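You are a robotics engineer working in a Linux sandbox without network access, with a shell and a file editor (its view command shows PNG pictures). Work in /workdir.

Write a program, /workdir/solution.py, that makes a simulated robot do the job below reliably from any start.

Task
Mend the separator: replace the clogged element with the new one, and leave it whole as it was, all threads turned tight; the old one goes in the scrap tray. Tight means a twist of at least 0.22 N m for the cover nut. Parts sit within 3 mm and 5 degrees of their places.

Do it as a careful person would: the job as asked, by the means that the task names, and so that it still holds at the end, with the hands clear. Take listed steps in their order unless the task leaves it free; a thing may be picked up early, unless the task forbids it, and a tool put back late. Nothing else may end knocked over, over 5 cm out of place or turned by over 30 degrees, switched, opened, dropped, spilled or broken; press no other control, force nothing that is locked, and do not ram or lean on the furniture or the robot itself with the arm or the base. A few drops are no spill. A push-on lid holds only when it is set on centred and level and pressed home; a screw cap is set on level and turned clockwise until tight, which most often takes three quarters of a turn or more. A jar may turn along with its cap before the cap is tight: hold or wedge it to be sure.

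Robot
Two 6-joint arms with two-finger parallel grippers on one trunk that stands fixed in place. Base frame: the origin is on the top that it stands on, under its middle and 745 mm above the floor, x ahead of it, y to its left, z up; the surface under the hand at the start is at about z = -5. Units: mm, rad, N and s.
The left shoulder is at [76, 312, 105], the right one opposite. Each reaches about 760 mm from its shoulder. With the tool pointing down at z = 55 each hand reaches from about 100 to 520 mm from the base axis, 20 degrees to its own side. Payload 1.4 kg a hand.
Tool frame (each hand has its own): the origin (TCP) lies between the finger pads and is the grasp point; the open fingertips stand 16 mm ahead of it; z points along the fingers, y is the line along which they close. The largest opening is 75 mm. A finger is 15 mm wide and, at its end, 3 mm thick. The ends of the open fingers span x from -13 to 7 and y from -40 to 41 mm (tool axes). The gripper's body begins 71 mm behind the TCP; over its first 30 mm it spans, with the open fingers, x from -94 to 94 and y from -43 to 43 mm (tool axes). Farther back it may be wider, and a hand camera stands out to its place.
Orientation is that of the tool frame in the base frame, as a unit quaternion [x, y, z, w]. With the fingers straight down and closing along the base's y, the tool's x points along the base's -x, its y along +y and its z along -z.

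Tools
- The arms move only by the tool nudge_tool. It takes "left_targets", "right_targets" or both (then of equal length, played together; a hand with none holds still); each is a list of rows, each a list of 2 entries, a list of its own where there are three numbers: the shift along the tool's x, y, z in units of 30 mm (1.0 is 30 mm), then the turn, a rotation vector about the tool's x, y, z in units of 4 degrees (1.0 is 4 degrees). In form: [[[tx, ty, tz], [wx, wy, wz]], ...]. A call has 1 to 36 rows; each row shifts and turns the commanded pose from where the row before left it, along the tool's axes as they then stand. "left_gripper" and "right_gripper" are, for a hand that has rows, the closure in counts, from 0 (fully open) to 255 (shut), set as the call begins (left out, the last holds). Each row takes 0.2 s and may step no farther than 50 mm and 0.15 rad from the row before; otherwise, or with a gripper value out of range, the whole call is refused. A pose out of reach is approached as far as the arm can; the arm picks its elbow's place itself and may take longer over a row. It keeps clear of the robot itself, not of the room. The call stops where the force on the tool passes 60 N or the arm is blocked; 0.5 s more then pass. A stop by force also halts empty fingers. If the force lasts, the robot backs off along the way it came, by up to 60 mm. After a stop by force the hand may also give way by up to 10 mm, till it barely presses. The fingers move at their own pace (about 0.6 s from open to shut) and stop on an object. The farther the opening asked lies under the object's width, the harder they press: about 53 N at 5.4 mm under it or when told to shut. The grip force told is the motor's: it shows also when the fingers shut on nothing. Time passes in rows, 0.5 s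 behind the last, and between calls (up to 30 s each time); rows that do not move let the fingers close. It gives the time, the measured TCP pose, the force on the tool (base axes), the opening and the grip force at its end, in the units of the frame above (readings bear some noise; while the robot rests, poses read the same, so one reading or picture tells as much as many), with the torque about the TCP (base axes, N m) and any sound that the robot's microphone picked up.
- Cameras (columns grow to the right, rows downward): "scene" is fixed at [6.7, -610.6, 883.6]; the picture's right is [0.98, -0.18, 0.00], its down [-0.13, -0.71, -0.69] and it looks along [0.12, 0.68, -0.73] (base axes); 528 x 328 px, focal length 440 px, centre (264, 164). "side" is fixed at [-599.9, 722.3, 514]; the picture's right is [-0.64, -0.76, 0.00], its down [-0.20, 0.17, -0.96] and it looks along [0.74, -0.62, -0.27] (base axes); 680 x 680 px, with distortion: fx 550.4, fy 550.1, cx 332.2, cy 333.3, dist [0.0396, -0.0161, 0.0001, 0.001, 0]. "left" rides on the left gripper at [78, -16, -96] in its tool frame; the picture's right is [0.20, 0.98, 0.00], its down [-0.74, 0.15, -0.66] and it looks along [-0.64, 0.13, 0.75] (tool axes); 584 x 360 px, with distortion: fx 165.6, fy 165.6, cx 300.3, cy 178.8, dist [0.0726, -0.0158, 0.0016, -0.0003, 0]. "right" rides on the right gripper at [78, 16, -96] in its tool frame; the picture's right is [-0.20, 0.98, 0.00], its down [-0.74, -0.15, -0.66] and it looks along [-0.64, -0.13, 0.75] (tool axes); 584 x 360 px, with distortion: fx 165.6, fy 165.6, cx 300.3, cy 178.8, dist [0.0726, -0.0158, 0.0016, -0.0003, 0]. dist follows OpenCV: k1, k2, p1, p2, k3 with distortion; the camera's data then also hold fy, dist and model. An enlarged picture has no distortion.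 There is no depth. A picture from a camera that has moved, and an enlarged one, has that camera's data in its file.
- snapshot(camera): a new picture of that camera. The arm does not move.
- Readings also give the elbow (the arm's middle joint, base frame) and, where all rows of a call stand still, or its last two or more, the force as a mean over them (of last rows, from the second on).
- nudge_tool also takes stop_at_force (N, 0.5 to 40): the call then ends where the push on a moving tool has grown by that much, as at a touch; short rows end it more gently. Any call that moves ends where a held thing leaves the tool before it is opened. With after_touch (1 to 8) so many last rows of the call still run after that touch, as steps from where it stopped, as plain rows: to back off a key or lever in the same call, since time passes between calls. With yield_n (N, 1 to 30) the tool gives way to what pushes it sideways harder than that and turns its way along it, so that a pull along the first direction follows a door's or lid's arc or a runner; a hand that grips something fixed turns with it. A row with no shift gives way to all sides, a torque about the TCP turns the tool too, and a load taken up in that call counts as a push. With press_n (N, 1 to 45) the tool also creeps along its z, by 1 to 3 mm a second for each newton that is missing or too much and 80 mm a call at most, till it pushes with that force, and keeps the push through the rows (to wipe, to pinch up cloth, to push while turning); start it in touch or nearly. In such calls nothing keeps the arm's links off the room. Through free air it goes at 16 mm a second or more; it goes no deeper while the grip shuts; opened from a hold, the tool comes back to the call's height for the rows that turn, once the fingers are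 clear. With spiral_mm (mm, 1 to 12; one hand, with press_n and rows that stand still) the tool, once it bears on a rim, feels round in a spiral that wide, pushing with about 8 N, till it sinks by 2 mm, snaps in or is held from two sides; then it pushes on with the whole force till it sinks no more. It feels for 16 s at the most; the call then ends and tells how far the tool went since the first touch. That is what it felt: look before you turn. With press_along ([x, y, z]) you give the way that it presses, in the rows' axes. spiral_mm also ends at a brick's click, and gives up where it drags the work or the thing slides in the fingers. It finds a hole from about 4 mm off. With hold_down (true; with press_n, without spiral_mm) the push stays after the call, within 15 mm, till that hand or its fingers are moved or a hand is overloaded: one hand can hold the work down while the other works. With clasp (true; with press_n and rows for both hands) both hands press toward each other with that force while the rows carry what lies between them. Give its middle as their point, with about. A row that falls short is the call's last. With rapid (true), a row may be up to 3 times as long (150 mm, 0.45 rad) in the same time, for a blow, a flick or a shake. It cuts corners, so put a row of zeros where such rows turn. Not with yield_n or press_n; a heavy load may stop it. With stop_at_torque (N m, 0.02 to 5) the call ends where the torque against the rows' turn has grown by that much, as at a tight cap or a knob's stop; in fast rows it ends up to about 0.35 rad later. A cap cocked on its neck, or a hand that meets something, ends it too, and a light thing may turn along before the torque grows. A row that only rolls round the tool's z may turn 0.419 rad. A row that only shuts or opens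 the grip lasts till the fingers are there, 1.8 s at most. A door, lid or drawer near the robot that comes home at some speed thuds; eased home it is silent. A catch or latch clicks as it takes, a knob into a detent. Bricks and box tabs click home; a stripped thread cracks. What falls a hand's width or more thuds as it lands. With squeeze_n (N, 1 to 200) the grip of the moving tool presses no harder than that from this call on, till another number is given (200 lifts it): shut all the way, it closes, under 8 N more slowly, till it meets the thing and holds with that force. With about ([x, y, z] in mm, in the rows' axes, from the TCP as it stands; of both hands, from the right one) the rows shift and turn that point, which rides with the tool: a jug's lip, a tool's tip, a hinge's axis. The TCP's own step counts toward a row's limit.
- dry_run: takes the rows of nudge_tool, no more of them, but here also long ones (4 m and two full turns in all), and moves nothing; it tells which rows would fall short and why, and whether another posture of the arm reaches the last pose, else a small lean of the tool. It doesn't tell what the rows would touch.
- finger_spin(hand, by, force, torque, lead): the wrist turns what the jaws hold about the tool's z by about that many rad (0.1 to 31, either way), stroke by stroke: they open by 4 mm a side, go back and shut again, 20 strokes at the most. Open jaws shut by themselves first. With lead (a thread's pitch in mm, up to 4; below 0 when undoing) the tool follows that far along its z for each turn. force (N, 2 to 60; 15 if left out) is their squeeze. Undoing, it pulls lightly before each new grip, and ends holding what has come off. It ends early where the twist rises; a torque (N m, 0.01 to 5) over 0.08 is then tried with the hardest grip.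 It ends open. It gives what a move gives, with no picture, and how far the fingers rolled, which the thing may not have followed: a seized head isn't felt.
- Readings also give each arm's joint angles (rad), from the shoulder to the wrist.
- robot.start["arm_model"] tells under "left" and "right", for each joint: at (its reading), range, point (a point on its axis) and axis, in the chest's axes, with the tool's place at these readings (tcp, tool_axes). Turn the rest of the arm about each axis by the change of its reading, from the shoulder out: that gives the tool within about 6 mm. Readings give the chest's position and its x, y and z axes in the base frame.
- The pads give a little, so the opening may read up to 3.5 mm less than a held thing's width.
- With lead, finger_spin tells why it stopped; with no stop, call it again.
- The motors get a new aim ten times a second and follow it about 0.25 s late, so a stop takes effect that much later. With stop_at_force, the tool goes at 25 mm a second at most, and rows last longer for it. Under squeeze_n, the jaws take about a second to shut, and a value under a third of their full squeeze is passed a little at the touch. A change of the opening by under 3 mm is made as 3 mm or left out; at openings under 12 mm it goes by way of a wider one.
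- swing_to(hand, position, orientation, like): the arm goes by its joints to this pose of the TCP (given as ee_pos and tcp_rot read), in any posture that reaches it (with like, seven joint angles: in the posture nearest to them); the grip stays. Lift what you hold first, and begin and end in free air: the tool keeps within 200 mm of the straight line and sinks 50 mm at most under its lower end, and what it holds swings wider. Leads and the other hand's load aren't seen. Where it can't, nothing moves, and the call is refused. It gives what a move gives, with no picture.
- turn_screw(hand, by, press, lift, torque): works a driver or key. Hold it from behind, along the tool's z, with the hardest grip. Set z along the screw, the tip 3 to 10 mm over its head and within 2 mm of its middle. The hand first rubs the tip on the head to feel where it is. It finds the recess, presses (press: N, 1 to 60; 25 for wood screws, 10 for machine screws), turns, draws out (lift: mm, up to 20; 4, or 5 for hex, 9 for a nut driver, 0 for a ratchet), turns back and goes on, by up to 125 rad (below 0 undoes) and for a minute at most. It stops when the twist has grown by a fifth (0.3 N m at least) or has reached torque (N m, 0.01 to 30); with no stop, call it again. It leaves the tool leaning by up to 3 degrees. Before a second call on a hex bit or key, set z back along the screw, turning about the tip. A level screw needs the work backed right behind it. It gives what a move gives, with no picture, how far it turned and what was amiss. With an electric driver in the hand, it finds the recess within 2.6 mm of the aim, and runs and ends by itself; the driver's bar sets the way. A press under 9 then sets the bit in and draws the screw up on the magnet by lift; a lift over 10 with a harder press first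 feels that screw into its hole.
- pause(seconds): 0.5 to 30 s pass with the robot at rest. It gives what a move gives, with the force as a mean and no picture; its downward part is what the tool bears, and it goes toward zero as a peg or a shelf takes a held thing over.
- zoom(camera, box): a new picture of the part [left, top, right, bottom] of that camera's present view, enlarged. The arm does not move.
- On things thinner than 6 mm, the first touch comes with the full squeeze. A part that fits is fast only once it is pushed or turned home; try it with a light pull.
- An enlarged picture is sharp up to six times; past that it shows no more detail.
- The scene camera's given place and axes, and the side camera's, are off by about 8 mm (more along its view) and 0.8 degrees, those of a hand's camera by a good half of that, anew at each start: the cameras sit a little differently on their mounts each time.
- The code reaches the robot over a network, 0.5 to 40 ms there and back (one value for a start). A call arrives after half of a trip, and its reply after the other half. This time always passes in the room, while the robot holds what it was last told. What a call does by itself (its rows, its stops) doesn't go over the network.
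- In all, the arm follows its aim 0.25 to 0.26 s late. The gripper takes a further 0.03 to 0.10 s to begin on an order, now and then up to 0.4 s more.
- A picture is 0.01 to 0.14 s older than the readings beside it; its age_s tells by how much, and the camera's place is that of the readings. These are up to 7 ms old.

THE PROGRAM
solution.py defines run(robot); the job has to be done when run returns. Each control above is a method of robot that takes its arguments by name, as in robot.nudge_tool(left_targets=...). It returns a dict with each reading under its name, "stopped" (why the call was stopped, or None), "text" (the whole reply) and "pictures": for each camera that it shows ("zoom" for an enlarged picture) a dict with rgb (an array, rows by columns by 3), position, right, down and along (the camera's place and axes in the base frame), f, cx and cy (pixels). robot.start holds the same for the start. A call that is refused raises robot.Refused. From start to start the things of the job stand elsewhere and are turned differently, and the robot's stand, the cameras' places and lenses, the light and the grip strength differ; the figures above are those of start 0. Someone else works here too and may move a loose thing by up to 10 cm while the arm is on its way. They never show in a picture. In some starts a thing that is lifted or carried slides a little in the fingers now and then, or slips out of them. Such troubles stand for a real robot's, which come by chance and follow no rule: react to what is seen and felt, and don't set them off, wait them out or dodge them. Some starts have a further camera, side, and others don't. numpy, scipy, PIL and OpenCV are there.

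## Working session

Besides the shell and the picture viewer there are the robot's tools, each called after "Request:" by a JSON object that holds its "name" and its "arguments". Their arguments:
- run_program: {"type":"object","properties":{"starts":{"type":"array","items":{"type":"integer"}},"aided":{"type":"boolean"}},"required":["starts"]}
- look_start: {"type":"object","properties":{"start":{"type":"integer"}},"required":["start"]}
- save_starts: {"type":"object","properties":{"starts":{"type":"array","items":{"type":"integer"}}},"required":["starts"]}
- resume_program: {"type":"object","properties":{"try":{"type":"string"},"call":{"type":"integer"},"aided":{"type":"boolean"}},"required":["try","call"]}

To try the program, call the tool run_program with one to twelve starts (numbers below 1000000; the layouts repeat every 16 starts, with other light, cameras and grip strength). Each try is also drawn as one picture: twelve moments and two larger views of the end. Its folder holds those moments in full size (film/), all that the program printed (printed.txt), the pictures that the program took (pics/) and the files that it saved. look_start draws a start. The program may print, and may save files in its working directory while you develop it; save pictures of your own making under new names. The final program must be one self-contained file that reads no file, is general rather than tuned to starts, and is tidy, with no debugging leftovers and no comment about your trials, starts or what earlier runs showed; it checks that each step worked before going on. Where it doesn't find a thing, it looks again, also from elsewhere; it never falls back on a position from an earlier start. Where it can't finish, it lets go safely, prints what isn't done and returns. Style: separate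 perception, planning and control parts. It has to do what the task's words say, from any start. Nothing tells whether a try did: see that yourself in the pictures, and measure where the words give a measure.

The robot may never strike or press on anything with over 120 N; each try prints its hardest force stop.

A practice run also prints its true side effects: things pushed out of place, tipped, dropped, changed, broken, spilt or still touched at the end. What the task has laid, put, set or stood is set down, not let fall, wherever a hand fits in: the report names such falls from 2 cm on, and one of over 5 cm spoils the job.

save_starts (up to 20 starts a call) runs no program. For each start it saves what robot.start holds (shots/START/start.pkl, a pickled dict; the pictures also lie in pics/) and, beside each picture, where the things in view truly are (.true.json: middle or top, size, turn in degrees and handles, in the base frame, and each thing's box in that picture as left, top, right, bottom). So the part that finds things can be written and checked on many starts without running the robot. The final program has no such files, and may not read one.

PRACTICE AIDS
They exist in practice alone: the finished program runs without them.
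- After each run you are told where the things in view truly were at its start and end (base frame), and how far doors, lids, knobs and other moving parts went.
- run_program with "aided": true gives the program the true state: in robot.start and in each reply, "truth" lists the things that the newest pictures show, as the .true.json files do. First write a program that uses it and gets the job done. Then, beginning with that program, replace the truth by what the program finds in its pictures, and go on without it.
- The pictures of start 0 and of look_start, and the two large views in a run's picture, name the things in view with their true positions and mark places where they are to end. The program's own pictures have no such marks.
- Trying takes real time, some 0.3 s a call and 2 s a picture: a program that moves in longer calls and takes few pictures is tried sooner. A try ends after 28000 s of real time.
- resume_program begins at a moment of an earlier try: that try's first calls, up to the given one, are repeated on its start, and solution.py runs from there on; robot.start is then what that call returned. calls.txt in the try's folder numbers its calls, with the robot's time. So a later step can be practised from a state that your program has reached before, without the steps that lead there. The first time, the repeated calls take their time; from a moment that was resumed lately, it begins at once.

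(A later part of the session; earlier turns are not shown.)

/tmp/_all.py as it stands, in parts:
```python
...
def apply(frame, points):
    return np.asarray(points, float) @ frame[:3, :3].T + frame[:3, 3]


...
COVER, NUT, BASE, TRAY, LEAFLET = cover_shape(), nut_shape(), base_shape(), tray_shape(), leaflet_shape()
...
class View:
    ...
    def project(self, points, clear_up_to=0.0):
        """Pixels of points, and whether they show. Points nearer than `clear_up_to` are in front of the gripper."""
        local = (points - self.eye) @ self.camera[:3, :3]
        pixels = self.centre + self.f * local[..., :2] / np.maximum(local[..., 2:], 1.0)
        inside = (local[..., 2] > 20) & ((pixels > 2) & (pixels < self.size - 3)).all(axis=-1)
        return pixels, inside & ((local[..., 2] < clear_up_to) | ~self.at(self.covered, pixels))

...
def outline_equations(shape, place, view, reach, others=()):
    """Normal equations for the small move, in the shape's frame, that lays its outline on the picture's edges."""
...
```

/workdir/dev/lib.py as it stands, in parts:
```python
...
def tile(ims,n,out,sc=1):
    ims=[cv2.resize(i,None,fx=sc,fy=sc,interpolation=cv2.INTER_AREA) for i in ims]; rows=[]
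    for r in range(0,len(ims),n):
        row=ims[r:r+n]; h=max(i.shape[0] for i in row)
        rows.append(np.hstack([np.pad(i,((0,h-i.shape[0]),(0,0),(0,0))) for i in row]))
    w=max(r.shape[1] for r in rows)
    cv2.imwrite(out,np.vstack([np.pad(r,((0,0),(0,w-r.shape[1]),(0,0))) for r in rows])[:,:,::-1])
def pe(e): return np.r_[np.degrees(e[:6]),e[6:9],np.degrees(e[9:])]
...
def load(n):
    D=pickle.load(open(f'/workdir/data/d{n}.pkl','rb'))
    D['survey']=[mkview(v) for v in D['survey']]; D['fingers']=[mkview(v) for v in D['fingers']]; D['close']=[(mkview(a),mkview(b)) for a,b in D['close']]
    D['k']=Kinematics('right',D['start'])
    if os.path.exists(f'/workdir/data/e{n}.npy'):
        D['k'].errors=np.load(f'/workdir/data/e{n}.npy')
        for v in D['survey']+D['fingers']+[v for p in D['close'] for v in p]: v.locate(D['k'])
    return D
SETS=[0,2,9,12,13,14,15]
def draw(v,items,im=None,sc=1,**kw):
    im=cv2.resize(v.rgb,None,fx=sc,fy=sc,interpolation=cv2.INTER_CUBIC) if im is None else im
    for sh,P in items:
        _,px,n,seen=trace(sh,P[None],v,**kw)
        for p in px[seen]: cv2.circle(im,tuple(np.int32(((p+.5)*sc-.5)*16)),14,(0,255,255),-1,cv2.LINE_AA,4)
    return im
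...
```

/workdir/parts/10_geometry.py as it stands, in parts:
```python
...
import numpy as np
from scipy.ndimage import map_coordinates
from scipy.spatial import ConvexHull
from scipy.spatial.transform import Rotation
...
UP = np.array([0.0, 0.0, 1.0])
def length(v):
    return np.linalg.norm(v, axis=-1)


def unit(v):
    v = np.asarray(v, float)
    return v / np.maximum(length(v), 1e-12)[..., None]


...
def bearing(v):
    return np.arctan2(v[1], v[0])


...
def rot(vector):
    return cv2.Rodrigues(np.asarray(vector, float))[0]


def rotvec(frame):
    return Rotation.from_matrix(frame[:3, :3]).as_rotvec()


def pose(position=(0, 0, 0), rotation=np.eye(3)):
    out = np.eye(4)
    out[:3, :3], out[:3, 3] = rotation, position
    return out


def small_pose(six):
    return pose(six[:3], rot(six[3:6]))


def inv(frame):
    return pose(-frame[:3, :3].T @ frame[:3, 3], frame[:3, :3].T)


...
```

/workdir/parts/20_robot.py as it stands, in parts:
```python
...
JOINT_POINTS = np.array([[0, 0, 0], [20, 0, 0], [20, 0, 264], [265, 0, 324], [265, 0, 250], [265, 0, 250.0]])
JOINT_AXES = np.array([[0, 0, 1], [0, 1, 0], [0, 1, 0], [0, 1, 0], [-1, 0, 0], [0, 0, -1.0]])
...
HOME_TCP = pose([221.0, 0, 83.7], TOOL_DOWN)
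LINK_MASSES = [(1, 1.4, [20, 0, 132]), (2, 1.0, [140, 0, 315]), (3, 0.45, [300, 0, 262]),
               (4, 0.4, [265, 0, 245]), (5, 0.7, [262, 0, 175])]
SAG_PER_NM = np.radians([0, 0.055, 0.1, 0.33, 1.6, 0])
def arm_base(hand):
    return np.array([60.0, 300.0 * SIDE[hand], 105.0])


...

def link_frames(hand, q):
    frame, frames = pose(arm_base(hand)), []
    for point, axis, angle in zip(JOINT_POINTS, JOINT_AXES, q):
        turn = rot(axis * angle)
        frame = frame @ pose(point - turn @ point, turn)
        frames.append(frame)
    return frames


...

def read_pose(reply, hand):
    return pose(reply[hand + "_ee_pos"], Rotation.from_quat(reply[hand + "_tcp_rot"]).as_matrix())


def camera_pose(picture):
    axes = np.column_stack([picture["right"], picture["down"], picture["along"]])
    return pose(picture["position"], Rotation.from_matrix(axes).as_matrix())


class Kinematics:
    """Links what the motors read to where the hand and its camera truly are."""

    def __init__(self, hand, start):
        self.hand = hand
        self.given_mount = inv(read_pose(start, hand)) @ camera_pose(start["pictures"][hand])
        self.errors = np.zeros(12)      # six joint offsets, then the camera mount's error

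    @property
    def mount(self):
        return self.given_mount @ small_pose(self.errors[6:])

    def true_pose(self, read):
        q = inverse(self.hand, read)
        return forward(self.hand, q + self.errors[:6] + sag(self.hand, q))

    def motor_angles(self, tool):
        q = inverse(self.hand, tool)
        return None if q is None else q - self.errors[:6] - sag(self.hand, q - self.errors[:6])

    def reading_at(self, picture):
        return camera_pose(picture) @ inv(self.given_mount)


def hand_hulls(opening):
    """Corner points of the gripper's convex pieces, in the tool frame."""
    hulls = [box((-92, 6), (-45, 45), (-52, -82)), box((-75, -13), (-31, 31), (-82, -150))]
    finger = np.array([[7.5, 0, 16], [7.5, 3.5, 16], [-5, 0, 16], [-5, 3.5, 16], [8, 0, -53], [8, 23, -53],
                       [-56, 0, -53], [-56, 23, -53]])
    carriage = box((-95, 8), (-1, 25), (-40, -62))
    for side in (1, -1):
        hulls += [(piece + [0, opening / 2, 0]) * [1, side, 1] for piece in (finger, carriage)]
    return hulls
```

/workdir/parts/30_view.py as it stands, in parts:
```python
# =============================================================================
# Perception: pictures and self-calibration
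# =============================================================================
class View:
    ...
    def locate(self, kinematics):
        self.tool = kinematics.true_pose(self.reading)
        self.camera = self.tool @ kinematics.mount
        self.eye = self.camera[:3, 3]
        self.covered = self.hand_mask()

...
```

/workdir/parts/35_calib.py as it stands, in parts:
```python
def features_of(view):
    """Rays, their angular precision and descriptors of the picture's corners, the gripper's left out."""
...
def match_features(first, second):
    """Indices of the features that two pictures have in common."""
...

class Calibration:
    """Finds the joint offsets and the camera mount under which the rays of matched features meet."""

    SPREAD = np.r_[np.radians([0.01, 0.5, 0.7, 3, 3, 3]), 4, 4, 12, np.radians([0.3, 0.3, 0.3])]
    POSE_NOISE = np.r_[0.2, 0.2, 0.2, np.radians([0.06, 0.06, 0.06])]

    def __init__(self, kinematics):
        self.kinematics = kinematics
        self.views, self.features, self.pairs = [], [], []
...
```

```bash
cd /workdir && cat parts/60_plan.py parts/70_arm.py dev/lib.py dev/dbg.py dev/e3.py
```

```text
# =============================================================================
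# Planning: free space and paths
# =============================================================================

def arm_spheres(hand, opening, load=()):
    """Spheres that enclose an arm and the points `load` in its hand: link, centre at zero angles, radius."""
    spheres = [(1, 20, 0, z, 42) for z in (70, 120, 170, 220)] + [(2, 20, 0, 264, 50)]
    spheres += [(2, x, 0, 324, 38) for x in (60, 110, 160, 210)]
    spheres += [(3, 265, 0, 324, 42), (3, 265, 0, 285, 38), (3, 325, 0, 250, 42)]
    tool = [(x, y, -67, 20) for x in (-10, -44, -78) for y in (-30, 0, 30)]
    tool += [(-44, 0, z, 36) for z in (-95, -130, -165)] + [(-80, 0, -95, 18)]
    tool += [(x, -SIDE[hand] * y, z, r) for x, y, z, r in ((82, 16, -101, 26), (50, 11, -108, 14), (20, 6, -112, 14))]
    finger = ((2, 2, 11, 6), (0, 3, 0, 8), (-2, 5, -15, 10), (-3, 8, -30, 12), (-4, 11, -47, 14),
              (-14, 3, -5, 6), (-24, 6, -20, 9), (-33, 10, -38, 14), (-60, 12, -48, 15), (-84, 12, -50, 15))
    tool += [(x, side * (opening / 2 + y), z, r) for x, y, z, r in finger for side in (1, -1)]
    tool = np.array(tool + [(*point, 1) for point in load], float)
    spheres = np.vstack([spheres, np.column_stack([np.full(len(tool), 5), apply(HOME_TCP, tool[:, :3]), tool[:, 3]])])
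    return spheres[:, 0].astype(int), spheres[:, 1:4], spheres[:, 4]


def sphere_centres(hand, q, links, centres):
    frames = np.array(link_frames(hand, q))[links]
    return np.einsum("nij,nj->ni", frames[:, :3, :3], centres) + frames[:, :3, 3]


def robot_hulls(idle_hand, idle_angles):
    """The camera mast, the arms' foot plates and the arm that is not at work."""
    hulls = [prism(56, -20, 50), prism(44, 50, 105), np.vstack([prism(22, 95, 96), prism(22, 0, 1, (-190, 0, 570))])]
    hulls += [box((20, 100), 300 * side + np.array([-105, 105]), (-20, 16)) for side in SIDE.values()]
    hulls.append(prism(55, -120, 50, arm_base(idle_hand)))
    links, centres, radii = arm_spheres(idle_hand, FULL_OPENING)
    corners = sphere_centres(idle_hand, idle_angles, links, centres)[:, None] + radii[:, None, None] * box(*[(-1, 1)] * 3)
    return hulls + [corners[chosen].reshape(-1, 3) for chosen in (links == 1, links == 2, links > 2)]


class Obstacles:
    """Convex bodies on a level table."""

    def __init__(self, table, hulls):
        self.table = table
        faces = [np.unique(ConvexHull(hull).equations.round(4), axis=0) for hull in hulls]
        self.faces = np.vstack(faces)
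        self.firsts = np.cumsum([0] + [len(f) for f in faces[:-1]])

    def distance(self, points):
        outside = np.maximum.reduceat(points @ self.faces[:, :3].T + self.faces[:, 3], self.firsts, axis=1)
        return outside.min(axis=1)


class FreeSpace:
    """Tells how well an arm, with its opening and load, keeps off obstacles, itself and its joints' ends."""

    JOINT_RESERVE = 0.03

    def __init__(self, kinematics, obstacles, opening, load=()):
        self.kinematics, self.obstacles, self.hand = kinematics, obstacles, kinematics.hand
        self.links, self.centres, self.radii = arm_spheres(self.hand, opening, load)
        self.random = np.random.default_rng(0)

    def joint_room(self, q):
        motors = q - self.kinematics.errors[:6]
        return min((motors - JOINT_LOW).min(), (JOINT_HIGH - motors).min(), motors[2] + 1.1) - self.JOINT_RESERVE

    def clearance(self, q, table=True):
        if q is None or self.joint_room(q) < 0:
            return -np.inf
        points = sphere_centres(self.hand, q, self.links, self.centres)
        room = self.obstacles.distance(points)
        if table:
            room = np.minimum(room, points[:, 2] - self.obstacles.table)
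        hand = self.links == 5
        own = np.vstack([points[self.links == 1], arm_base(self.hand), arm_base(self.hand) - 55 * UP])
        room[hand] = np.minimum(room[hand], length(points[hand, None] - own).min(axis=1) - 50)
        return (room - self.radii).min()

    def passes(self, a, b, margin):
        """Whether the straight way between two sets of joint angles keeps the margin."""
        span = np.abs(b - a) @ [550, 600, 480, 270, 200, 150]
        t = 0.0
        while t < 1:
            room = self.clearance(a + t * (b - a))
            if room < margin:
                return False
            t += (room - margin + 4) / max(span, 1e-6)
        return True

    def path(self, start, goal):
        """Joint angles to go through on the way to `goal`, with as wide a margin as can be had."""
        ends = min(self.clearance(start), self.clearance(goal)) - 1.5
        if self.clearance(goal) > 0 and np.isfinite(ends):
            for margin in sorted({min(ends, wanted) for wanted in (28, 18, 10)}, reverse=True):
                found = self.grow_trees(start, goal, margin)
                if found:
                    return self.shorten(found, margin)[1:]
        raise Trouble("no free way for the arm")

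    def grow_trees(self, start, goal, margin):
        if self.passes(start, goal, margin):
            return [start, goal]
        trees = [[start]], [[goal]]
        for attempt in range(1500):
            tree, other = trees[attempt % 2], trees[1 - attempt % 2]
            scatter = (0.15 + attempt / 1500) * self.random.normal(size=6) * [0.7, 1, 1, 0.7, 0.5, 0.5]
            sample = start + self.random.random() * (goal - start) + scatter
            branch = min(tree, key=lambda way: length(way[-1] - sample))
            sample = branch[-1] + (sample - branch[-1]) * min(1, 0.4 / length(sample - branch[-1]))
            if self.clearance(sample) > margin and self.passes(branch[-1], sample, margin):
                tree.append(branch + [sample])
                rest = min(other, key=lambda way: length(way[-1] - sample))
                if self.passes(sample, rest[-1], margin):
                    way = tree[-1] + rest[::-1]
                    return way if way[0] is start else way[::-1]
        return None

    def shorten(self, way, margin):
        short = [way[0]]
        while len(way) > 1:
            reach = next(i for i in range(len(way) - 1, 0, -1) if i == 1 or self.passes(way[0], way[i], margin))
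            short, way = short + [way[reach]], way[reach:]
        return short


# =============================================================================
# Control: the arm and its camera
# =============================================================================

class Arm:
    """Moves one arm to true poses, making up for its calibration and for the droop of its soft joints."""

    ROW_TIME, ROWS_PER_CALL = 0.2, 36

    def __init__(self, robot, hand):
        self.robot, self.hand, self.reply = robot, hand, robot.start
        self.kinematics = Kinematics(hand, robot.start)
        self.aim = self.reading
        self.droop = np.zeros(6)

    @property
    def reading(self):
        return read_pose(self.reply, self.hand)

    @property
    def tool(self):
        return self.kinematics.true_pose(self.reading)

    @property
    def target(self):
        """The true pose that the present aim stands for."""
        return self.kinematics.true_pose(forward(self.hand, inverse(self.hand, self.aim) - self.droop))

    @property
    def opening(self):
        return self.reply[self.hand + "_gripper_width"]

    def send(self, aims, opening=None, **options):
        """Plays commanded poses, one a row. Returns False if the robot stopped short."""
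        if opening is not None:
            options[self.hand + "_gripper"] = int(round(255 * (1 - np.clip(opening / FULL_OPENING, 0, 1))))
        for first in range(0, len(aims), self.ROWS_PER_CALL):
            rows, last = [], self.aim
            for aim in aims[first:first + self.ROWS_PER_CALL]:
                step, last = inv(last) @ aim, aim
                rows.append([(step[:3, 3] / 30).tolist(), (np.degrees(rotvec(step)) / 4).tolist()])
            self.reply = self.robot.nudge_tool(**{self.hand + "_targets": rows}, **options)
            self.aim = last
            if self.reply["stopped"]:
                self.aim = forward(self.hand, inverse(self.hand, self.reading) + self.droop)
                return False
        return True

    def swing(self, aim):
        """An absolute move through free air; after it the commanded pose is known exactly."""
        orientation = Rotation.from_matrix(aim[:3, :3]).as_quat()
        self.reply = self.robot.swing_to(hand=self.hand, position=aim[:3, 3].tolist(), orientation=orientation.tolist())
        self.aim = aim

    def follow(self, tools, **options):
        angles = [self.kinematics.motor_angles(tool) for tool in tools]
        if any(q is None for q in angles):
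            raise Trouble("a pose is out of reach")
        return self.send([forward(self.hand, np.clip(q + self.droop, JOINT_LOW, JOINT_HIGH)) for q in angles], **options)

    def line(self, goal, speed=60.0, **options):
        start = self.target
        distance, angle = apart(start, goal)
        count = 1 + int(max(distance / (speed * self.ROW_TIME), angle / 0.08))
        return self.follow([blend(start, goal, (i + 1) / count) for i in range(count)], **options)

    def sweep(self, goal, **options):
        """Goes straight in joint space, easing in and out."""
        start = inverse(self.hand, self.target)
        for count in itertools.count(1):
            shares = np.arange(count + 1) / count
            shares -= 0.6 * np.sin(2 * np.pi * shares) / (2 * np.pi)
            tools = [forward(self.hand, start + t * (goal - start)) for t in shares]
            if (np.array([apart(a, b) for a, b in zip(tools, tools[1:])]) < [32, 0.13]).all():
                return self.follow(tools[1:], **options)

    def settle(self, goal, tolerance=0.7, point=(0, 0, 0), tries=5):
        """Corrects the aim, in free air, till `point` of the tool frame rests at its goal."""
        for attempt in range(tries):
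            miss = apply(goal, point) - apply(self.tool, point)
            if length(miss) < tolerance and apart(goal, self.tool)[1] < 0.012:
                break
            error = self.kinematics.motor_angles(goal) - inverse(self.hand, self.reading)
            self.droop = np.clip(self.droop + (0.7 if attempt else 1.0) * error, -0.12, 0.12)
            self.follow([goal])

    def look(self, points=None):
        """A picture enlarged on the given points, or a wide one."""
        lens = self.robot.start["pictures"][self.hand]
        size = np.array(lens["rgb"].shape[1::-1])
        low, high = np.zeros(2), size
        if points is not None:
            local = apply(inv(self.tool @ self.kinematics.mount), points)
            pixels = [lens["cx"], lens["cy"]] + lens["f"] * local[:, :2] / np.maximum(local[:, 2:], 10.0)
            low, high = np.clip([pixels.min(axis=0), pixels.max(axis=0)], 0, size)
            half = size / 2 * np.clip(((high - low + 8) / size).max(), 1 / 6, 1)
            middle = np.clip((low + high) / 2, half, size - half)
            low, high = middle - half, middle + half
        reply = self.robot.zoom(camera=self.hand, box=[int(round(v)) for v in (*low, *high)])
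        return View(reply["pictures"]["zoom"], self.kinematics, self.opening)


import glob,pickle,sys,time,json,os
_src=''.join(open(f).read() for f in sorted(glob.glob('/workdir/parts/*.py')))
open('/tmp/_all.py','w').write(_src)
exec(compile(_src,'/tmp/_all.py','exec'))
np.set_printoptions(precision=2,suppress=True,linewidth=170)
def tile(ims,n,out,sc=1):
    ims=[cv2.resize(i,None,fx=sc,fy=sc,interpolation=cv2.INTER_AREA) for i in ims]; rows=[]
    for r in range(0,len(ims),n):
        row=ims[r:r+n]; h=max(i.shape[0] for i in row)
        rows.append(np.hstack([np.pad(i,((0,h-i.shape[0]),(0,0),(0,0))) for i in row]))
    w=max(r.shape[1] for r in rows)
    cv2.imwrite(out,np.vstack([np.pad(r,((0,0),(0,w-r.shape[1]),(0,0))) for r in rows])[:,:,::-1])
def pe(e): return np.r_[np.degrees(e[:6]),e[6:9],np.degrees(e[9:])]
def mkview(d):
    v=View.__new__(View); v.__dict__.update(d); v.edge_maps={}; return v
def load(n):
    D=pickle.load(open(f'/workdir/data/d{n}.pkl','rb'))
    D['survey']=[mkview(v) for v in D['survey']]; D['fingers']=[mkview(v) for v in D['fingers']]; D['close']=[(mkview(a),mkview(b)) for a,b in D['close']]
    D['k']=Kinematics('right',D['start'])
    if os.path.exists(f'/workdir/data/e{n}.npy'):
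        D['k'].errors=np.load(f'/workdir/data/e{n}.npy')
        for v in D['survey']+D['fingers']+[v for p in D['close'] for v in p]: v.locate(D['k'])
    return D
SETS=[0,2,9,12,13,14,15]

def draw(v,items,im=None,sc=1,**kw):
    im=cv2.resize(v.rgb,None,fx=sc,fy=sc,interpolation=cv2.INTER_CUBIC) if im is None else im
    for sh,P in items:
        _,px,n,seen=trace(sh,P[None],v,**kw)
        for p in px[seen]: cv2.circle(im,tuple(np.int32(((p+.5)*sc-.5)*16)),14,(0,255,255),-1,cv2.LINE_AA,4)
    return im
def true_pose(t): return pose([*t['centre'][:2],t['foot_top_z'][0]],rot(np.radians(t['yaw'])*UP))
import pickle,time
np.set_printoptions(precision=2,suppress=True,linewidth=170)
def pe(e): return np.r_[np.degrees(e[:6]),e[6:9],np.degrees(e[9:])]
SURVEY=[(0.0,-0.1,-0.25,-0.12,0.85,-1.5),(0.0,-0.5,-0.05,-0.45,0.0,0.0),(0.1,-0.5,0.0,-0.12,-0.85,1.5),(0.1,0.3,-0.7,-0.12,-0.95,1.3),
(0.55,0.2,-0.7,-0.4,-0.6,-0.6),(0.6,-0.15,-0.2,-0.12,-0.85,1.5),(0.7,-0.8,0.05,-0.15,0.0,0.0),(1.0,-0.5,0.05,-0.12,-0.8,1.7),
(1.05,0.25,-0.75,-0.12,-0.5,1.2),(1.2,-0.3,-0.2,-0.3,0.0,0.0),(1.4,-0.6,0.05,-0.4,0.7,0.6),(1.5,0.3,-0.7,-0.12,0.95,-1.3),(1.5,-0.45,0.0,-0.12,0.85,-1.5),(0.8,-0.1,-0.25,-0.12,0.85,-1.7)]
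def run(robot):
    tr={t['name']:t for t in robot.start['truth']}
    arms={h:Arm(robot,h) for h in SIDE}
    for h,a in arms.items():
        T=a.reading; d=T[:3,3]-arm_base(h)
        q=inverse(h,T)
        a.sweep(q+[0,-0.3,-0.3,0,0,0])
        g=forward(h,[q[0],-0.5,0.0,-0.2,0,0]); a.swing(g); print(h,np.degrees(inverse(h,a.aim)-inverse(h,a.reading)),a.reading[:3,3]-g[:3,3])
        a.send([a.aim]); print(h,np.degrees(inverse(h,a.aim)-inverse(h,a.reading)))
    l=arms['left']; l.sweep(np.array([1.2,-0.5,0,-0.2,0,0]))
    a=arms['right']; c=Calibration(a.kinematics)
    for q in SURVEY:
        a.sweep(np.array(q)); a.send([a.aim]); c.add(a.look()); 
        if robot.start['right_ee_pos'][2]==116: print(a.reply['stopped'],np.degrees(inverse('right',a.aim)-inverse('right',a.reading)),c.views[-1].f)
    print(c.solve(),pe(a.kinematics.errors))
    C=np.array(tr['filter cover']['centre']); z0=C[2]-99
    hulls=robot_hulls('left',inverse('left',l.reading))+[prism(90,0,55,C-99*UP)]
    for t in tr.values():
        if 'centre' in t and 'size' in t: hulls.append(apply(pose(t['centre'],rot(np.radians(t['yaw'])*UP)),box(*[(-s/2,s/2) for s in t['size']])))
    fs=FreeSpace(a.kinematics,Obstacles(z0,hulls),75); rng=np.random.default_rng(0); V=[]
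    E=np.array(tr['new element']['centre'])
    for tgt,pts,n in [(C,prism(60,-99,80,C),8),(C+65*UP,prism(25,40,85,C),3),(E,prism(32,-45,45,E),3)]:
        Q=[]
        for _ in range(100000):
            q=rng.uniform([-1.2,-1,-1,-1,-1.2,-1.9],[2.2,1,1.4,-.15,1.2,1.9])
            loc=apply(inv(forward('right',q)@a.kinematics.mount),tgt)
            if 130<loc[2]<330 and -0.75<loc[1]/loc[2]<-0.4 and abs(loc[0]/loc[2])<0.7 and fs.clearance(q)>45: Q.append(q)
            if len(Q)==n: break
        for q in Q:
            for w in fs.path(inverse('right',a.target),q):
                if not a.sweep(w): print(a.reply['text'][:200],a.reply['stopped'])
            a.send([a.aim]); V.append((a.look(),a.look(pts)))
    F=[]
    for w in fs.path(inverse('right',a.target),np.array([-0.8,0.1,-0.2,-0.15,0,0])): a.sweep(w)
    for o in [75,40,15]:
        a.send([a.aim]*3,opening=o); F.append(a.look(apply(a.tool,box((-10,8),(-60,60),(-50,20)))))
    pickle.dump(dict(survey=[v.__dict__ for v in c.views],close=[(x.__dict__,y.__dict__) for x,y in V],fingers=[v.__dict__ for v in F],truth=tr,start=robot.start),open('d.pkl','wb'))
```

View /workdir/start0/pics/000_scene.png

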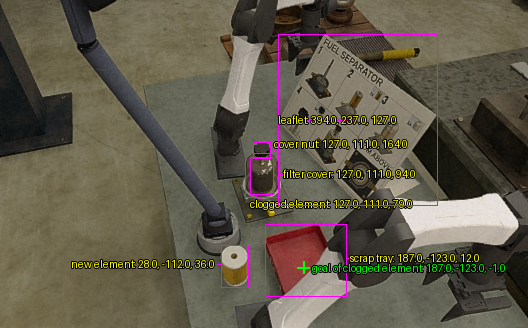

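```bash
cd /workdir && cat dev/t10.py dev/t11.py dev/t9.py; cat > dev/t12.py <<'E'
from lib import *
D=load(0)
tile([b.rgb for a,b in D['close']]+[v.rgb for v in D['fingers']],4,'/workdir/v/a.png',0.6)
print(D['truth'])
print([b.rgb.shape for a,b in D['close']][:2],[b.f for a,b in D['close']])
E
cd dev && python t12.py
```

```text
from lib import *
ims=[]
for n in SETS:
    D=load(n); R=pickle.load(open(f'data/p{n}.pkl','rb')); Z=[z for _,z in D['close']]
    B=R['separator']; oth=[(OLD,raised(B,43))]
    B=fit(BASE,B,Z[:8],[10,10,10,1e-3,1e-3,.1],reach=5,others=oth)
    N=search(NUT,raised(B,156),5,Z[:11],np.pi/3); N=fit(NUT,N,Z[:11],[5,5,5,1e-3,1e-3,.2])
    oth=[(BASE,B),(NUT,N),(OLD,raised(B,43))]
    C=fit(COVER,raised(B,43),Z[:11],[5,5,5,1e-3,1e-3,1e-3],others=oth)
    O=fit(OLD,raised(B,43),Z[:11],[5,5,5,1e-3,1e-3,1e-3],others=oth[:2])
    E=search(NEW,R['new element'],100,[w for w,_ in D['close'][11:]],0); E=fit(NEW,E,Z[11:],[5,5,5,1e-3,1e-3,1e-3])
    print(n,B[2,3].round(1),D['truth']['new element']['foot_top_z'][0],*[(P-B)[:3,3].round(1) for P in (N,C,O)],(E-B)[2,3].round(1))
    R.update(B=B,N=N,C=C,O=O,E=E); pickle.dump(R,open(f'data/p{n}.pkl','wb'))
    if n==13:
        ims=[draw(Z[2],[(BASE,B),(NUT,N),(COVER,C),(OLD,O)],sc=2)[::-1,::-1][:,300:950],draw(Z[5],[(BASE,B),(NUT,N),(COVER,C)],sc=2)[::-1,::-1][:,450:1050],draw(Z[11],[(NEW,E)],sc=2)[::-1,::-1][:,280:980]]
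tile(ims,3,'v/a.png')
from lib import *
def shifted(a,dz,col):
    a=a.copy(); a[:,col]+=dz; return a
ASM=Shape('asm',np.vstack([BASE.edges,shifted(rim(29,80.5,1),43,2)]),[],np.vstack([BASE.turned,shifted(wall(42,15,70,14),43,1),shifted(OLD.turned,43,1)]),cores=((50,0,45),(29,43,125),(20,163,180)))
def rzmap(items,rs,zs,occ):
    S=np.zeros((len(zs),len(rs)));N=S*0+1e-6+30
    a=around(np.arange(60)*np.pi/30); t=np.cross(UP,a)
    P=rs[None,:,None,None]*a+zs[:,None,None,None]*UP
    for v,B in items:
        px,sh=v.project(apply(B,P)); al=unit(v.project(apply(B,P+.1*t))[0]-px)
        sh&=~occ.hides(apply(inv(B),v.eye),P,-2.5)
        m=-(v.at(v.edge_map(0.6),px)*(al[...,0]-1j*al[...,1])**2).real
        S+=(m*sh).sum(2);N+=sh.sum(2)
    return S/N
def show(M,rs,zs,k=2):
    im=cv2.resize(np.uint8(np.clip(M/0.6,0,1)*255)[::-1],None,fx=k,fy=k); im=np.dstack([im]*3); s=k/(rs[1]-rs[0])
    for r in range(0,int(rs[-1]),10): cv2.putText(im,str(r),(int((r-rs[0])*s),12),0,.35,(255,255,0)); im[:4,int((r-rs[0])*s)]=(255,0,0)
    for z in range(int(zs[0]//10*10+10),int(zs[-1]),10):
        y=int((zs[-1]-z)*s); cv2.putText(im,str(z),(0,y),0,.35,(255,255,0)); im[y,::int(10*s)]=(255,0,0)
    return im
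def peaks(M,rs,zs,th):
    from scipy.ndimage import maximum_filter,gaussian_filter
    G=gaussian_filter(M,1); I=np.argwhere((G==maximum_filter(G,9))&(G>th))
    print([(float(rs[j]),float(zs[i]),round(float(G[i,j]),2)) for i,j in I])
if __name__=='__main__':
  it=[];ie=[]
  for n in SETS:
    D=load(n); R=pickle.load(open(f'data/p{n}.pkl','rb')); Z=[z for _,z in D['close']]
    B=fit(ASM,R['B'],Z[:11],[10,10,10,.1,.1,.1],reach=6); B=fit(ASM,B,Z[:11],[10,10,10,.1,.1,.1],reach=3)
    N=R['N'].copy(); N[:3,:3]=B[:3,:3]@R['B'][:3,:3].T@N[:3,:3]; N=fit(NUT,N,Z[:11],[5,5,5,1e-3,1e-3,.2])
    E=R['E'].copy(); E[:3,:3]=B[:3,:3]; E=fit(NEW,E,Z[11:],[5,5,5,1e-4,1e-4,1e-3])
    print(n,np.degrees(B[:2,2]),(inv(B)@N)[:3,3],(inv(B)@E)[2,3].round(1))
    R.update(B2=B,N2=N,E2=E); pickle.dump(R,open(f'data/p{n}.pkl','wb'))
    if n in (0,13,15,2):
      it+=[(v,fit(ASM,B,[v],[.4,.4,.4,.002,.002,.002],reach=1.5)) for v in Z[:11]]
    ie+=[(v,fit(NEW,E,[v],[.3,.3,.3,.001,.001,.001],reach=1.5)) for v in Z[11:]]
  rs=np.arange(0,56,.25);zs=np.arange(-5,100,.25);z2=zs+85
  M=rzmap(it,rs,zs,ASM);M2=rzmap(it,rs,z2,ASM);M3=rzmap(ie,rs[:140],zs,NEW)
  peaks(M,rs,zs,.15);peaks(M2,rs,z2,.12);peaks(M3,rs,zs,.15)
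  tile([show(M,rs,zs),show(M2,rs,z2),show(M3,rs[:140],zs)],3,'v/a.png')
from lib import *
for n in SETS:
    D=load(n); V=D['survey']; R={}
    out=[]
    for sh,nm,dz in [(BASE,'filter cover',0),(NEW,'new element',0),(TRAY,'scrap tray',0),(LEAFLET,'leaflet',0)]:
        t=time.time(); P=search(sh,pose([300,-50,-5]),480,V,sh.symmetry)
        P=fit(sh,P,V,[10,10,10,1e-3,1e-3,.1],reach=6); R[sh.name]=P
        T=swivel(arm_base('right'),0)@true_pose(D['truth'][nm]); 
        if sh is BASE: g=bearing(P[:3,3]-arm_base('right'))-bearing(T[:3,3]-arm_base('right')); T=raised(T,-43)
        T=swivel(arm_base('right'),g)@T
        out.append(f"{(P-T)[:3,3].round(1)} {np.degrees(wrap(rotvec(inv(T)@P)[2],sh.symmetry or 1e-9)):.1f} s{agreement(sh,P[None],V,2)[0]:.2f} {time.time()-t:.0f}s")
    print(n,round(np.degrees(g),1),' | '.join(out),flush=True)
    pickle.dump(R,open(f'data/p{n}.pkl','wb'))
{'new element': {'name': 'new element', 'centre': [28.0, -112.0, 36.0], 'size': [58.0, 57.0, 82.0], 'yaw': 161.0, 'tilt': 0, 'foot_top_z': [-5.0, 77.0]}, 'filter cover': {'name': 'filter cover', 'centre': [127.0, 111.0, 94.0], 'size': [84.0, 84.0, 112.0], 'yaw': -83.0, 'tilt': 0, 'foot_top_z': [38.0, 150.0]}, 'cover nut': {'name': 'cover nut', 'centre': [127.0, 111.0, 164.0], 'size': [39.0, 39.0, 24.0], 'yaw': -174.0, 'tilt': 0, 'foot_top_z': [152.0, 176.0]}, 'clogged element': {'name': 'clogged element', 'centre': [127.0, 111.0, 79.0], 'size': [58.0, 57.0, 82.0], 'yaw': -83.0, 'tilt': 0, 'foot_top_z': [38.0, 120.0]}, 'scrap': {'name': 'scrap', 'top': [187.0, -123.0, -1.0], 'size': [174.0, 134.0], 'yaw': -83.0}, 'scrap tray': {'name': 'scrap tray', 'centre': [187.0, -123.0, 12.0], 'size': [180.0, 140.0, 35.0], 'yaw': -83.0, 'tilt': 0, 'foot_top_z': [-5.0, 30.0]}, 'leaflet': {'name': 'leaflet',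 'centre': [394.0, 237.0, 127.0], 'size': [420.0, 193.0, 265.0], 'yaw': -68.0, 'tilt': 0, 'foot_top_z': [-5.0, 260.0]}, 'click torque wrench handle': {'name': 'click torque wrench handle', 'centre': [783.0, -220.0, 290.0], 'handles': [[798.0, -333.0, 290.0]], 'moves': 'turns', 'axis': [0.0, 0.0, 1.0], 'pivot': [757.0, -11.0, 290.0], 'now': -0.0, 'shut_open': [0.0, 8.0]}}
[(359, 584, 3), (359, 584, 3)] [547.0, 464.0, 393.5, 445.9, 429.6, 684.4, 487.8, 490.5, 892.2, 1028.2, 1006.5, 470.3, 563.7, 718.7]
```

View /workdir/v/a.png

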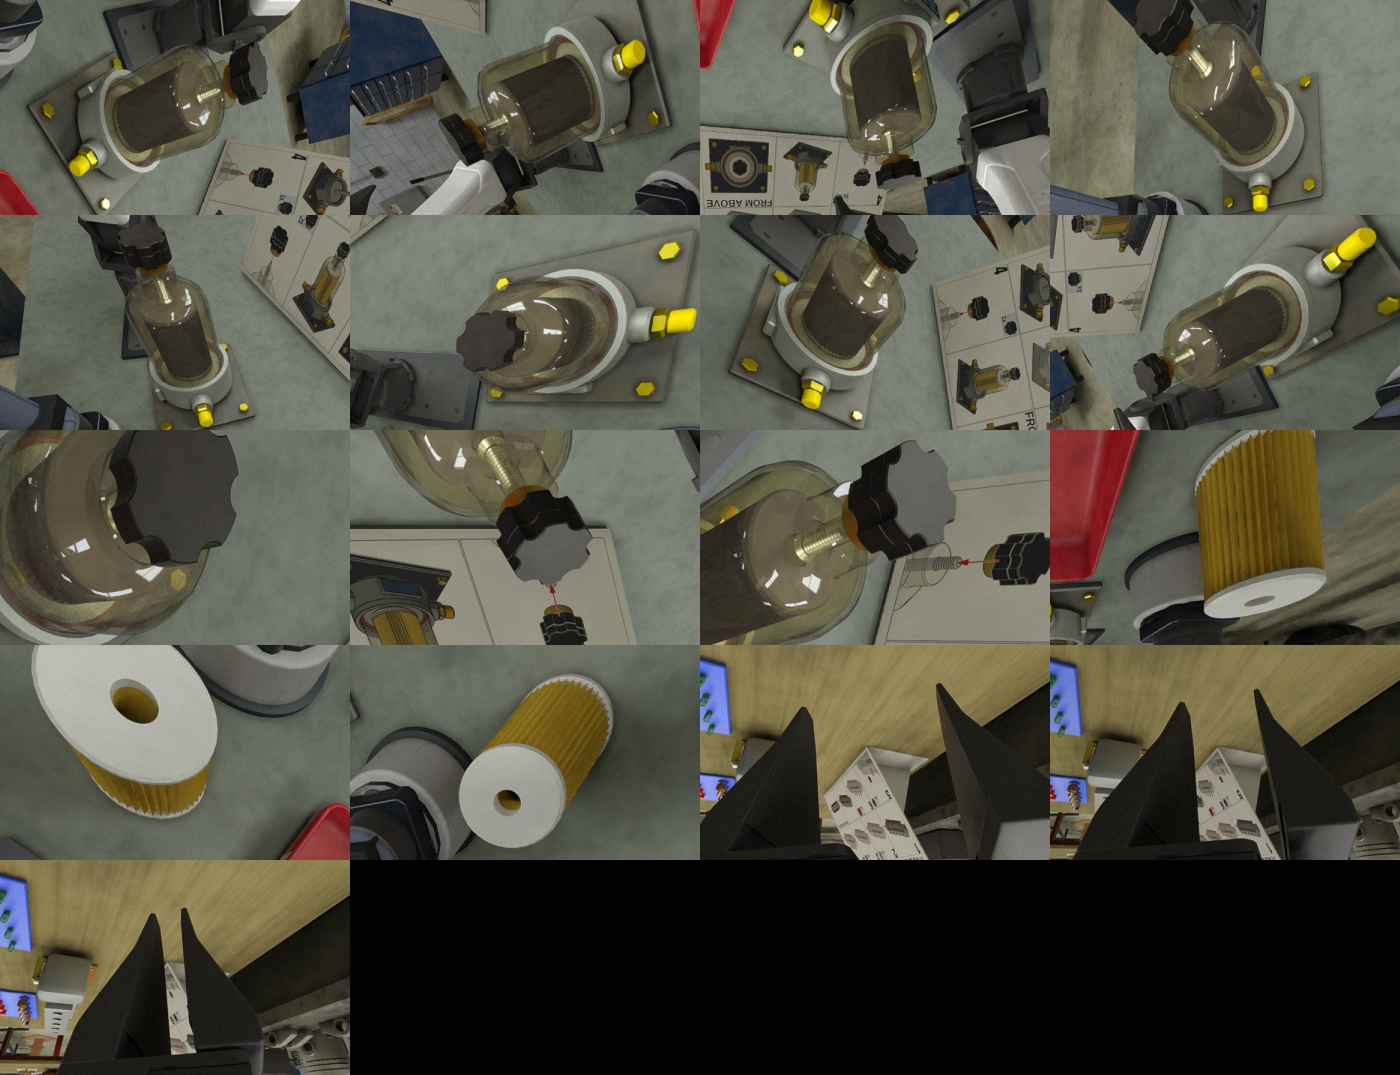

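```bash
cd /workdir && cat > dev/t12.py <<'E'
from lib import *
ims=[]
for n in SETS:
    D=load(n); print(n,pe(D['k'].errors),[v.opening for v in D['fingers']])
    for v in D['fingers']:
      for s in (-1,1):
        P=np.array([[7,0,16],[-5,0,16],[7,3,16],[7,0,6],[7,0,-4],[7,0,-14]])+[0,v.opening/2,0]; P=P*[1,s,1]
        px=v.project(apply(v.tool,P))[0]; c=np.int32(px[0]); k=2
        im=cv2.getRectSubPix(v.rgb,(91,91),(float(c[0]),float(c[1])+15)); im=cv2.resize(np.uint8(255*(im/255)**.6),None,fx=k,fy=k,interpolation=cv2.INTER_CUBIC)
        for p in px: cv2.circle(im,tuple(np.int32(((p-c+[45,30]+.5)*k-.5)*16)),20,(0,255,255),-1,cv2.LINE_AA,4)
        ims.append(im)
tile(ims,6,'/workdir/v/a.png')
E
cd dev && python t12.py
```

```text
0 [-0.    0.11 -0.36  3.35  1.19 -0.77  7.53  0.07  5.3   0.17 -0.27 -0.36] [75.0, 40.1, 15.0]
2 [-0.    0.06 -0.8   1.39 -0.73  2.23  0.5  -0.91  0.89 -0.17 -0.04 -0.02] [75.0, 40.0, 15.0]
9 [ -0.     0.32  -0.37  -0.6    1.28   3.95   0.08   2.18 -12.34   0.15  -0.41  -0.31] [75.0, 40.0, 15.0]
12 [ -0.     0.4   -0.57   2.3    0.57   1.76  -2.35   2.27 -16.7    0.24  -0.66  -0.51] [75.0, 40.0, 15.0]
13 [ -0.     0.75  -0.97   1.67  -2.07   0.24   0.91   3.26 -12.03   0.22  -0.14  -0.13] [74.9, 39.9, 14.8]
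14 [ 0.    0.91 -0.4   2.05 -0.66  4.21 -1.81 -2.81 -5.44 -0.13 -0.41 -0.28] [75.0, 39.9, 15.0]
15 [-0.    0.47 -1.16  0.83 -2.02 -2.44 -0.36 -0.63 -7.33  0.05 -0.08 -0.1 ] [75.1, 40.0, 15.1]
```

View /workdir/v/a.png

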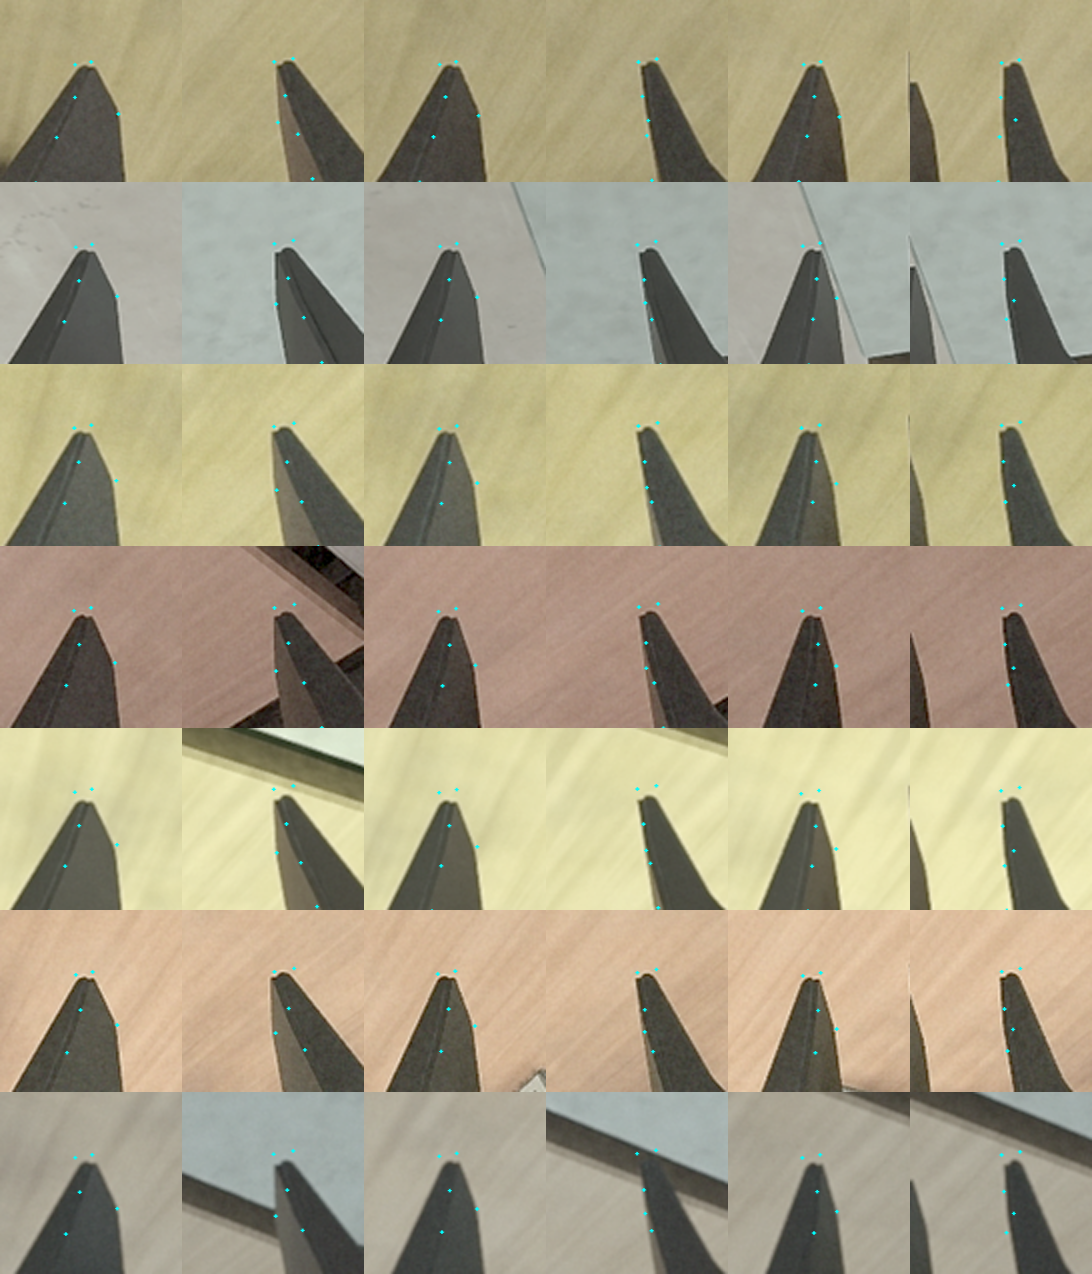

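```bash
cd /workdir && python - <<'E'
import re
s=open('parts/20_robot.py').read()
a=s.index('def link_frames'); b=s.index('def read_pose')
s=s[:a]+'''class Chain:
    """The six links of an arm whose shoulder has the pose `base`."""

    def __init__(self, base):
        self.base = base

    def frames(self, q):
        frame, frames = self.base, []
        for point, axis, angle in zip(JOINT_POINTS, JOINT_AXES, q):
            turn = rot(axis * angle)
            frame = frame @ pose(point - turn @ point, turn)
            frames.append(frame)
        return frames

    def forward(self, q):
        return self.frames(q)[-1] @ HOME_TCP

    def inverse(self, tool):
        """Joint angles for a tool pose (elbow up), or None if it is too far away."""
        tool = inv(self.base) @ tool
        wrist = apply(tool, WRIST)
        yaw = bearing(wrist)
        axes = rot(-yaw * UP) @ tool[:3, :3]
        bend = np.arcsin(np.clip(-axes[1, 2], -1, 1))
        pitch = np.arctan2(-axes[0, 2], -axes[2, 2])
        rest = rot([bend, 0, 0]) @ rot([0, -pitch, 0]) @ axes
        roll = np.arctan2(rest[0, 1], rest[1, 1])
        offset, upper, fore, drop = length(np.diff(JOINT_POINTS[:5], axis=0))
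        out = length(wrist[:2]) + drop * np.sin(pitch) - offset
        high = wrist[2] + drop * np.cos(pitch)
        cosine = (out ** 2 + high ** 2 - upper ** 2 - fore ** 2) / (2 * upper * fore)
        if abs(cosine) > 1:
            return None
        knee = np.arccos(cosine)
        shoulder = np.arctan2(out, high) - np.arctan2(fore * np.sin(knee), upper + fore * cosine)
        elbow = knee - np.arctan2(*(JOINT_POINTS[3] - JOINT_POINTS[2])[::2])
        return np.array([yaw, shoulder, elbow, pitch - shoulder - elbow, bend, roll])

    def sag(self, q):
        """How far the joints bend under the arm's weight, unseen by the motors."""
        frames = self.frames(q)
        pivots = np.array([apply(f, p) for f, p in zip(frames, JOINT_POINTS)])
        axes = np.array([f[:3, :3] @ a for f, a in zip(frames, JOINT_AXES)])
        torque = np.zeros(6)
        for link, mass, centre in LINK_MASSES:
            lever = apply(frames[link], centre) - pivots
            moment = lever[:, 0] * axes[:, 1] - lever[:, 1] * axes[:, 0]
            torque[:link + 1] += 0.00981 * mass * moment[:link + 1]
        return SAG_PER_NM * torque


'''+s[b:]
s=s.replace("LINK_MASSES =","WRIST = apply(inv(HOME_TCP), JOINT_POINTS[5])\nLINK_MASSES =")
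a=s.index('class Kinematics'); b=s.index('def hand_hulls')
s=s[:a]+'''class Kinematics:
    """Links what the motors read to where the hand and its camera truly are, in a frame that is level."""

    def __init__(self, hand, start):
        self.hand = hand
        self.read = Chain(pose(arm_base(hand)))
        self.given_mount = inv(read_pose(start, hand)) @ camera_pose(start["pictures"][hand])
        self.set_errors(np.zeros(14))

    def set_errors(self, errors):
        """Takes six joint offsets, the six errors of the camera's mount and the two tilts of the stand."""
        self.errors, self.offsets = errors, errors[:6]
        self.mount = self.given_mount @ small_pose(errors[6:12])
        self.true = Chain(pose(arm_base(self.hand), rot([*errors[12:], 0])))

    def true_angles(self, motors):
        return motors + self.offsets + self.read.sag(motors)

    def motor_angles(self, q):
        return q - self.offsets - self.read.sag(q - self.offsets)

    def true_pose(self, reading):
        return self.true.forward(self.true_angles(self.read.inverse(reading)))

    def reading_at(self, picture):
        return camera_pose(picture) @ inv(self.given_mount)


'''+s[b:]
open('parts/20_robot.py','w').write(s)

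s=open('parts/35_calib.py').read()
a=s.index('class Calibration')
s=s[:a]+'''def ray_misses(first, second, rays_a, rays_b):
    """The angle by which each pair of rays from two cameras misses meeting."""
    a, b = rays_a @ first[:3, :3].T, rays_b @ second[:3, :3].T
    base = unit(second[:3, 3] - first[:3, 3])
    across_a, across_b = np.cross(base, a), np.cross(base, b)
    return (across_a * b).sum(axis=1) / np.sqrt(0.5 * (across_a ** 2 + across_b ** 2).sum(axis=1) + 1e-3)


class Calibration:
    """Finds the arm's errors under which the rays of matched features meet and known things stand upright."""

    SPREAD = np.r_[np.radians([0.01, 0.7, 0.7, 3, 3, 3]), 4, 4, 12, np.radians([0.3, 0.3, 0.3, 1.5, 1.5])]
    POSE_NOISE = np.r_[0.2, 0.2, 0.2, np.radians([0.06, 0.06, 0.06])]
    UPRIGHT = np.array([20, 20, 20, 1e-4, 1e-4, 0.2])

    def __init__(self, kinematics):
        self.kinematics = kinematics
        self.views, self.details, self.features, self.pairs = [], [], [], []

    def add(self, view, detail=None):
        """Takes a wide picture, and perhaps an enlarged one from the same place."""
        new = features_of(view)
        for index, old in enumerate(self.features):
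            a, b = match_features(old, new)
            if len(a):
                self.pairs.append((index, len(self.views), old[0][a], new[0][b], np.hypot(old[1][a], new[1][b])))
        self.views.append(view)
        self.details.append(detail or view)
        self.features.append(new)

    def cameras(self, errors):
        self.kinematics.set_errors(errors)
        return [self.kinematics.true_pose(view.reading) @ self.kinematics.mount for view in self.views]

    def linearise(self, unknowns):
        """Each camera's pose, and how it moves in its own axes with the unknowns."""
        moved = [self.cameras(unknowns[:14] + step) for step in 1e-5 * np.eye(14)]
        cameras, slopes = self.cameras(unknowns[:14]), np.zeros((len(self.views), 6, len(unknowns)))
        for i, camera in enumerate(cameras):
            own = slice(20 + 6 * i, 26 + 6 * i)
            slopes[i, :, :14] = np.array([six_of(inv(camera) @ others[i]) for others in moved]).T / 1e-5
            slopes[i, :, own] = np.eye(6)
            cameras[i] = camera @ small_pose(unknowns[own])
        return cameras, slopes

    def ray_equations(self, cameras, slopes, slack):
        nudges = [small_pose(step) for step in 1e-5 * np.eye(6)]
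        for i, j, rays_a, rays_b, blur in self.pairs:
            miss = ray_misses(cameras[i], cameras[j], rays_a, rays_b)
            varied = [ray_misses(cameras[i] @ nudge, cameras[j], rays_a, rays_b) for nudge in nudges]
            varied += [ray_misses(cameras[i], cameras[j] @ nudge, rays_a, rays_b) for nudge in nudges]
            slope, weight = (np.array(varied) - miss) / 1e-5, 1 / (blur ** 2 + (miss / slack) ** 2)
            yield np.vstack([slopes[i], slopes[j]]), (slope * weight) @ slope.T, -slope @ (weight * miss)

    def shape_equations(self, cameras, slopes, shape, place, reach):
        for view, camera, slope in zip(self.details, cameras, slopes):
            frame = inv(place) @ camera
            link = -np.array([six_of(frame @ small_pose(step) @ inv(frame)) for step in 1e-5 * np.eye(6)]).T / 1e-5 @ slope
            link[:, 14:20] = np.eye(6)
            yield link, *outline_equations(shape, view.camera @ inv(frame), view, reach)

    def solve(self, shape=None, place=np.eye(4)):
        """Updates the kinematics. An upright shape near `place` levels the frame; its refined place is returned."""
        spread = np.r_[self.SPREAD, self.UPRIGHT, np.tile(self.POSE_NOISE, len(self.views))]
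        unknowns = np.r_[self.kinematics.errors, np.zeros(len(spread) - 14)]
        for slack in (6, 5, 4, 3, 3, 2, 2, 1.5, 1.5, 1.5) if shape else (30, 20, 12, 8, 5, 3, 2, 1.5, 1.5, 1.5):
            cameras, slopes = self.linearise(unknowns)
            equations = list(self.ray_equations(cameras, slopes, slack))
            if shape:
                equations += self.shape_equations(cameras, slopes, shape, place @ small_pose(unknowns[14:20]), slack - 0.5)
            normal, pull = np.diag(spread ** -2.0), -unknowns / spread ** 2
            for link, more_normal, more_pull in equations:
                normal, pull = normal + link.T @ more_normal @ link, pull + link.T @ more_pull
            unknowns = unknowns + np.linalg.solve(normal, pull)
        self.kinematics.set_errors(unknowns[:14])
        for view in self.views + self.details:
            view.locate(self.kinematics)
        return place @ small_pose(unknowns[14:20])


'''
open('parts/45_calib.py','w').write('''# =============================================================================
# Perception: self-calibration
# =============================================================================

'''+s)
import os; os.remove('parts/35_calib.py')
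s=open('parts/10_geometry.py').read()
s=s.replace('def inv(frame)','def six_of(frame):\n    return np.r_[frame[:3, 3], rotvec(frame)]\n\n\ndef inv(frame)').replace('from scipy.ndimage import map_coordinates\n','')
open('parts/10_geometry.py','w').write(s)
s=open('parts/30_view.py').read().replace('pictures and self-calibration','pictures'); open('parts/30_view.py','w').write(s)
s=open('dev/lib.py').read().replace("D['k'].errors=np.load(f'/workdir/data/e{n}.npy')","D['k'].set_errors(np.r_[np.load(f'/workdir/data/e{n}.npy'),0,0][:14])"); open('dev/lib.py','w').write(s)
E
cat > dev/t12.py <<'E'
from lib import *
D=load(13); R=pickle.load(open('/workdir/data/p13.pkl','rb')); Z=[z for _,z in D['close']]
tile([draw(Z[i],[(BASE,R['B2'])],sc=1.5) for i in (0,2,5,7)],2,'/workdir/v/a.png')
E
cd dev && python t12.py
```

```text
(no output)
```

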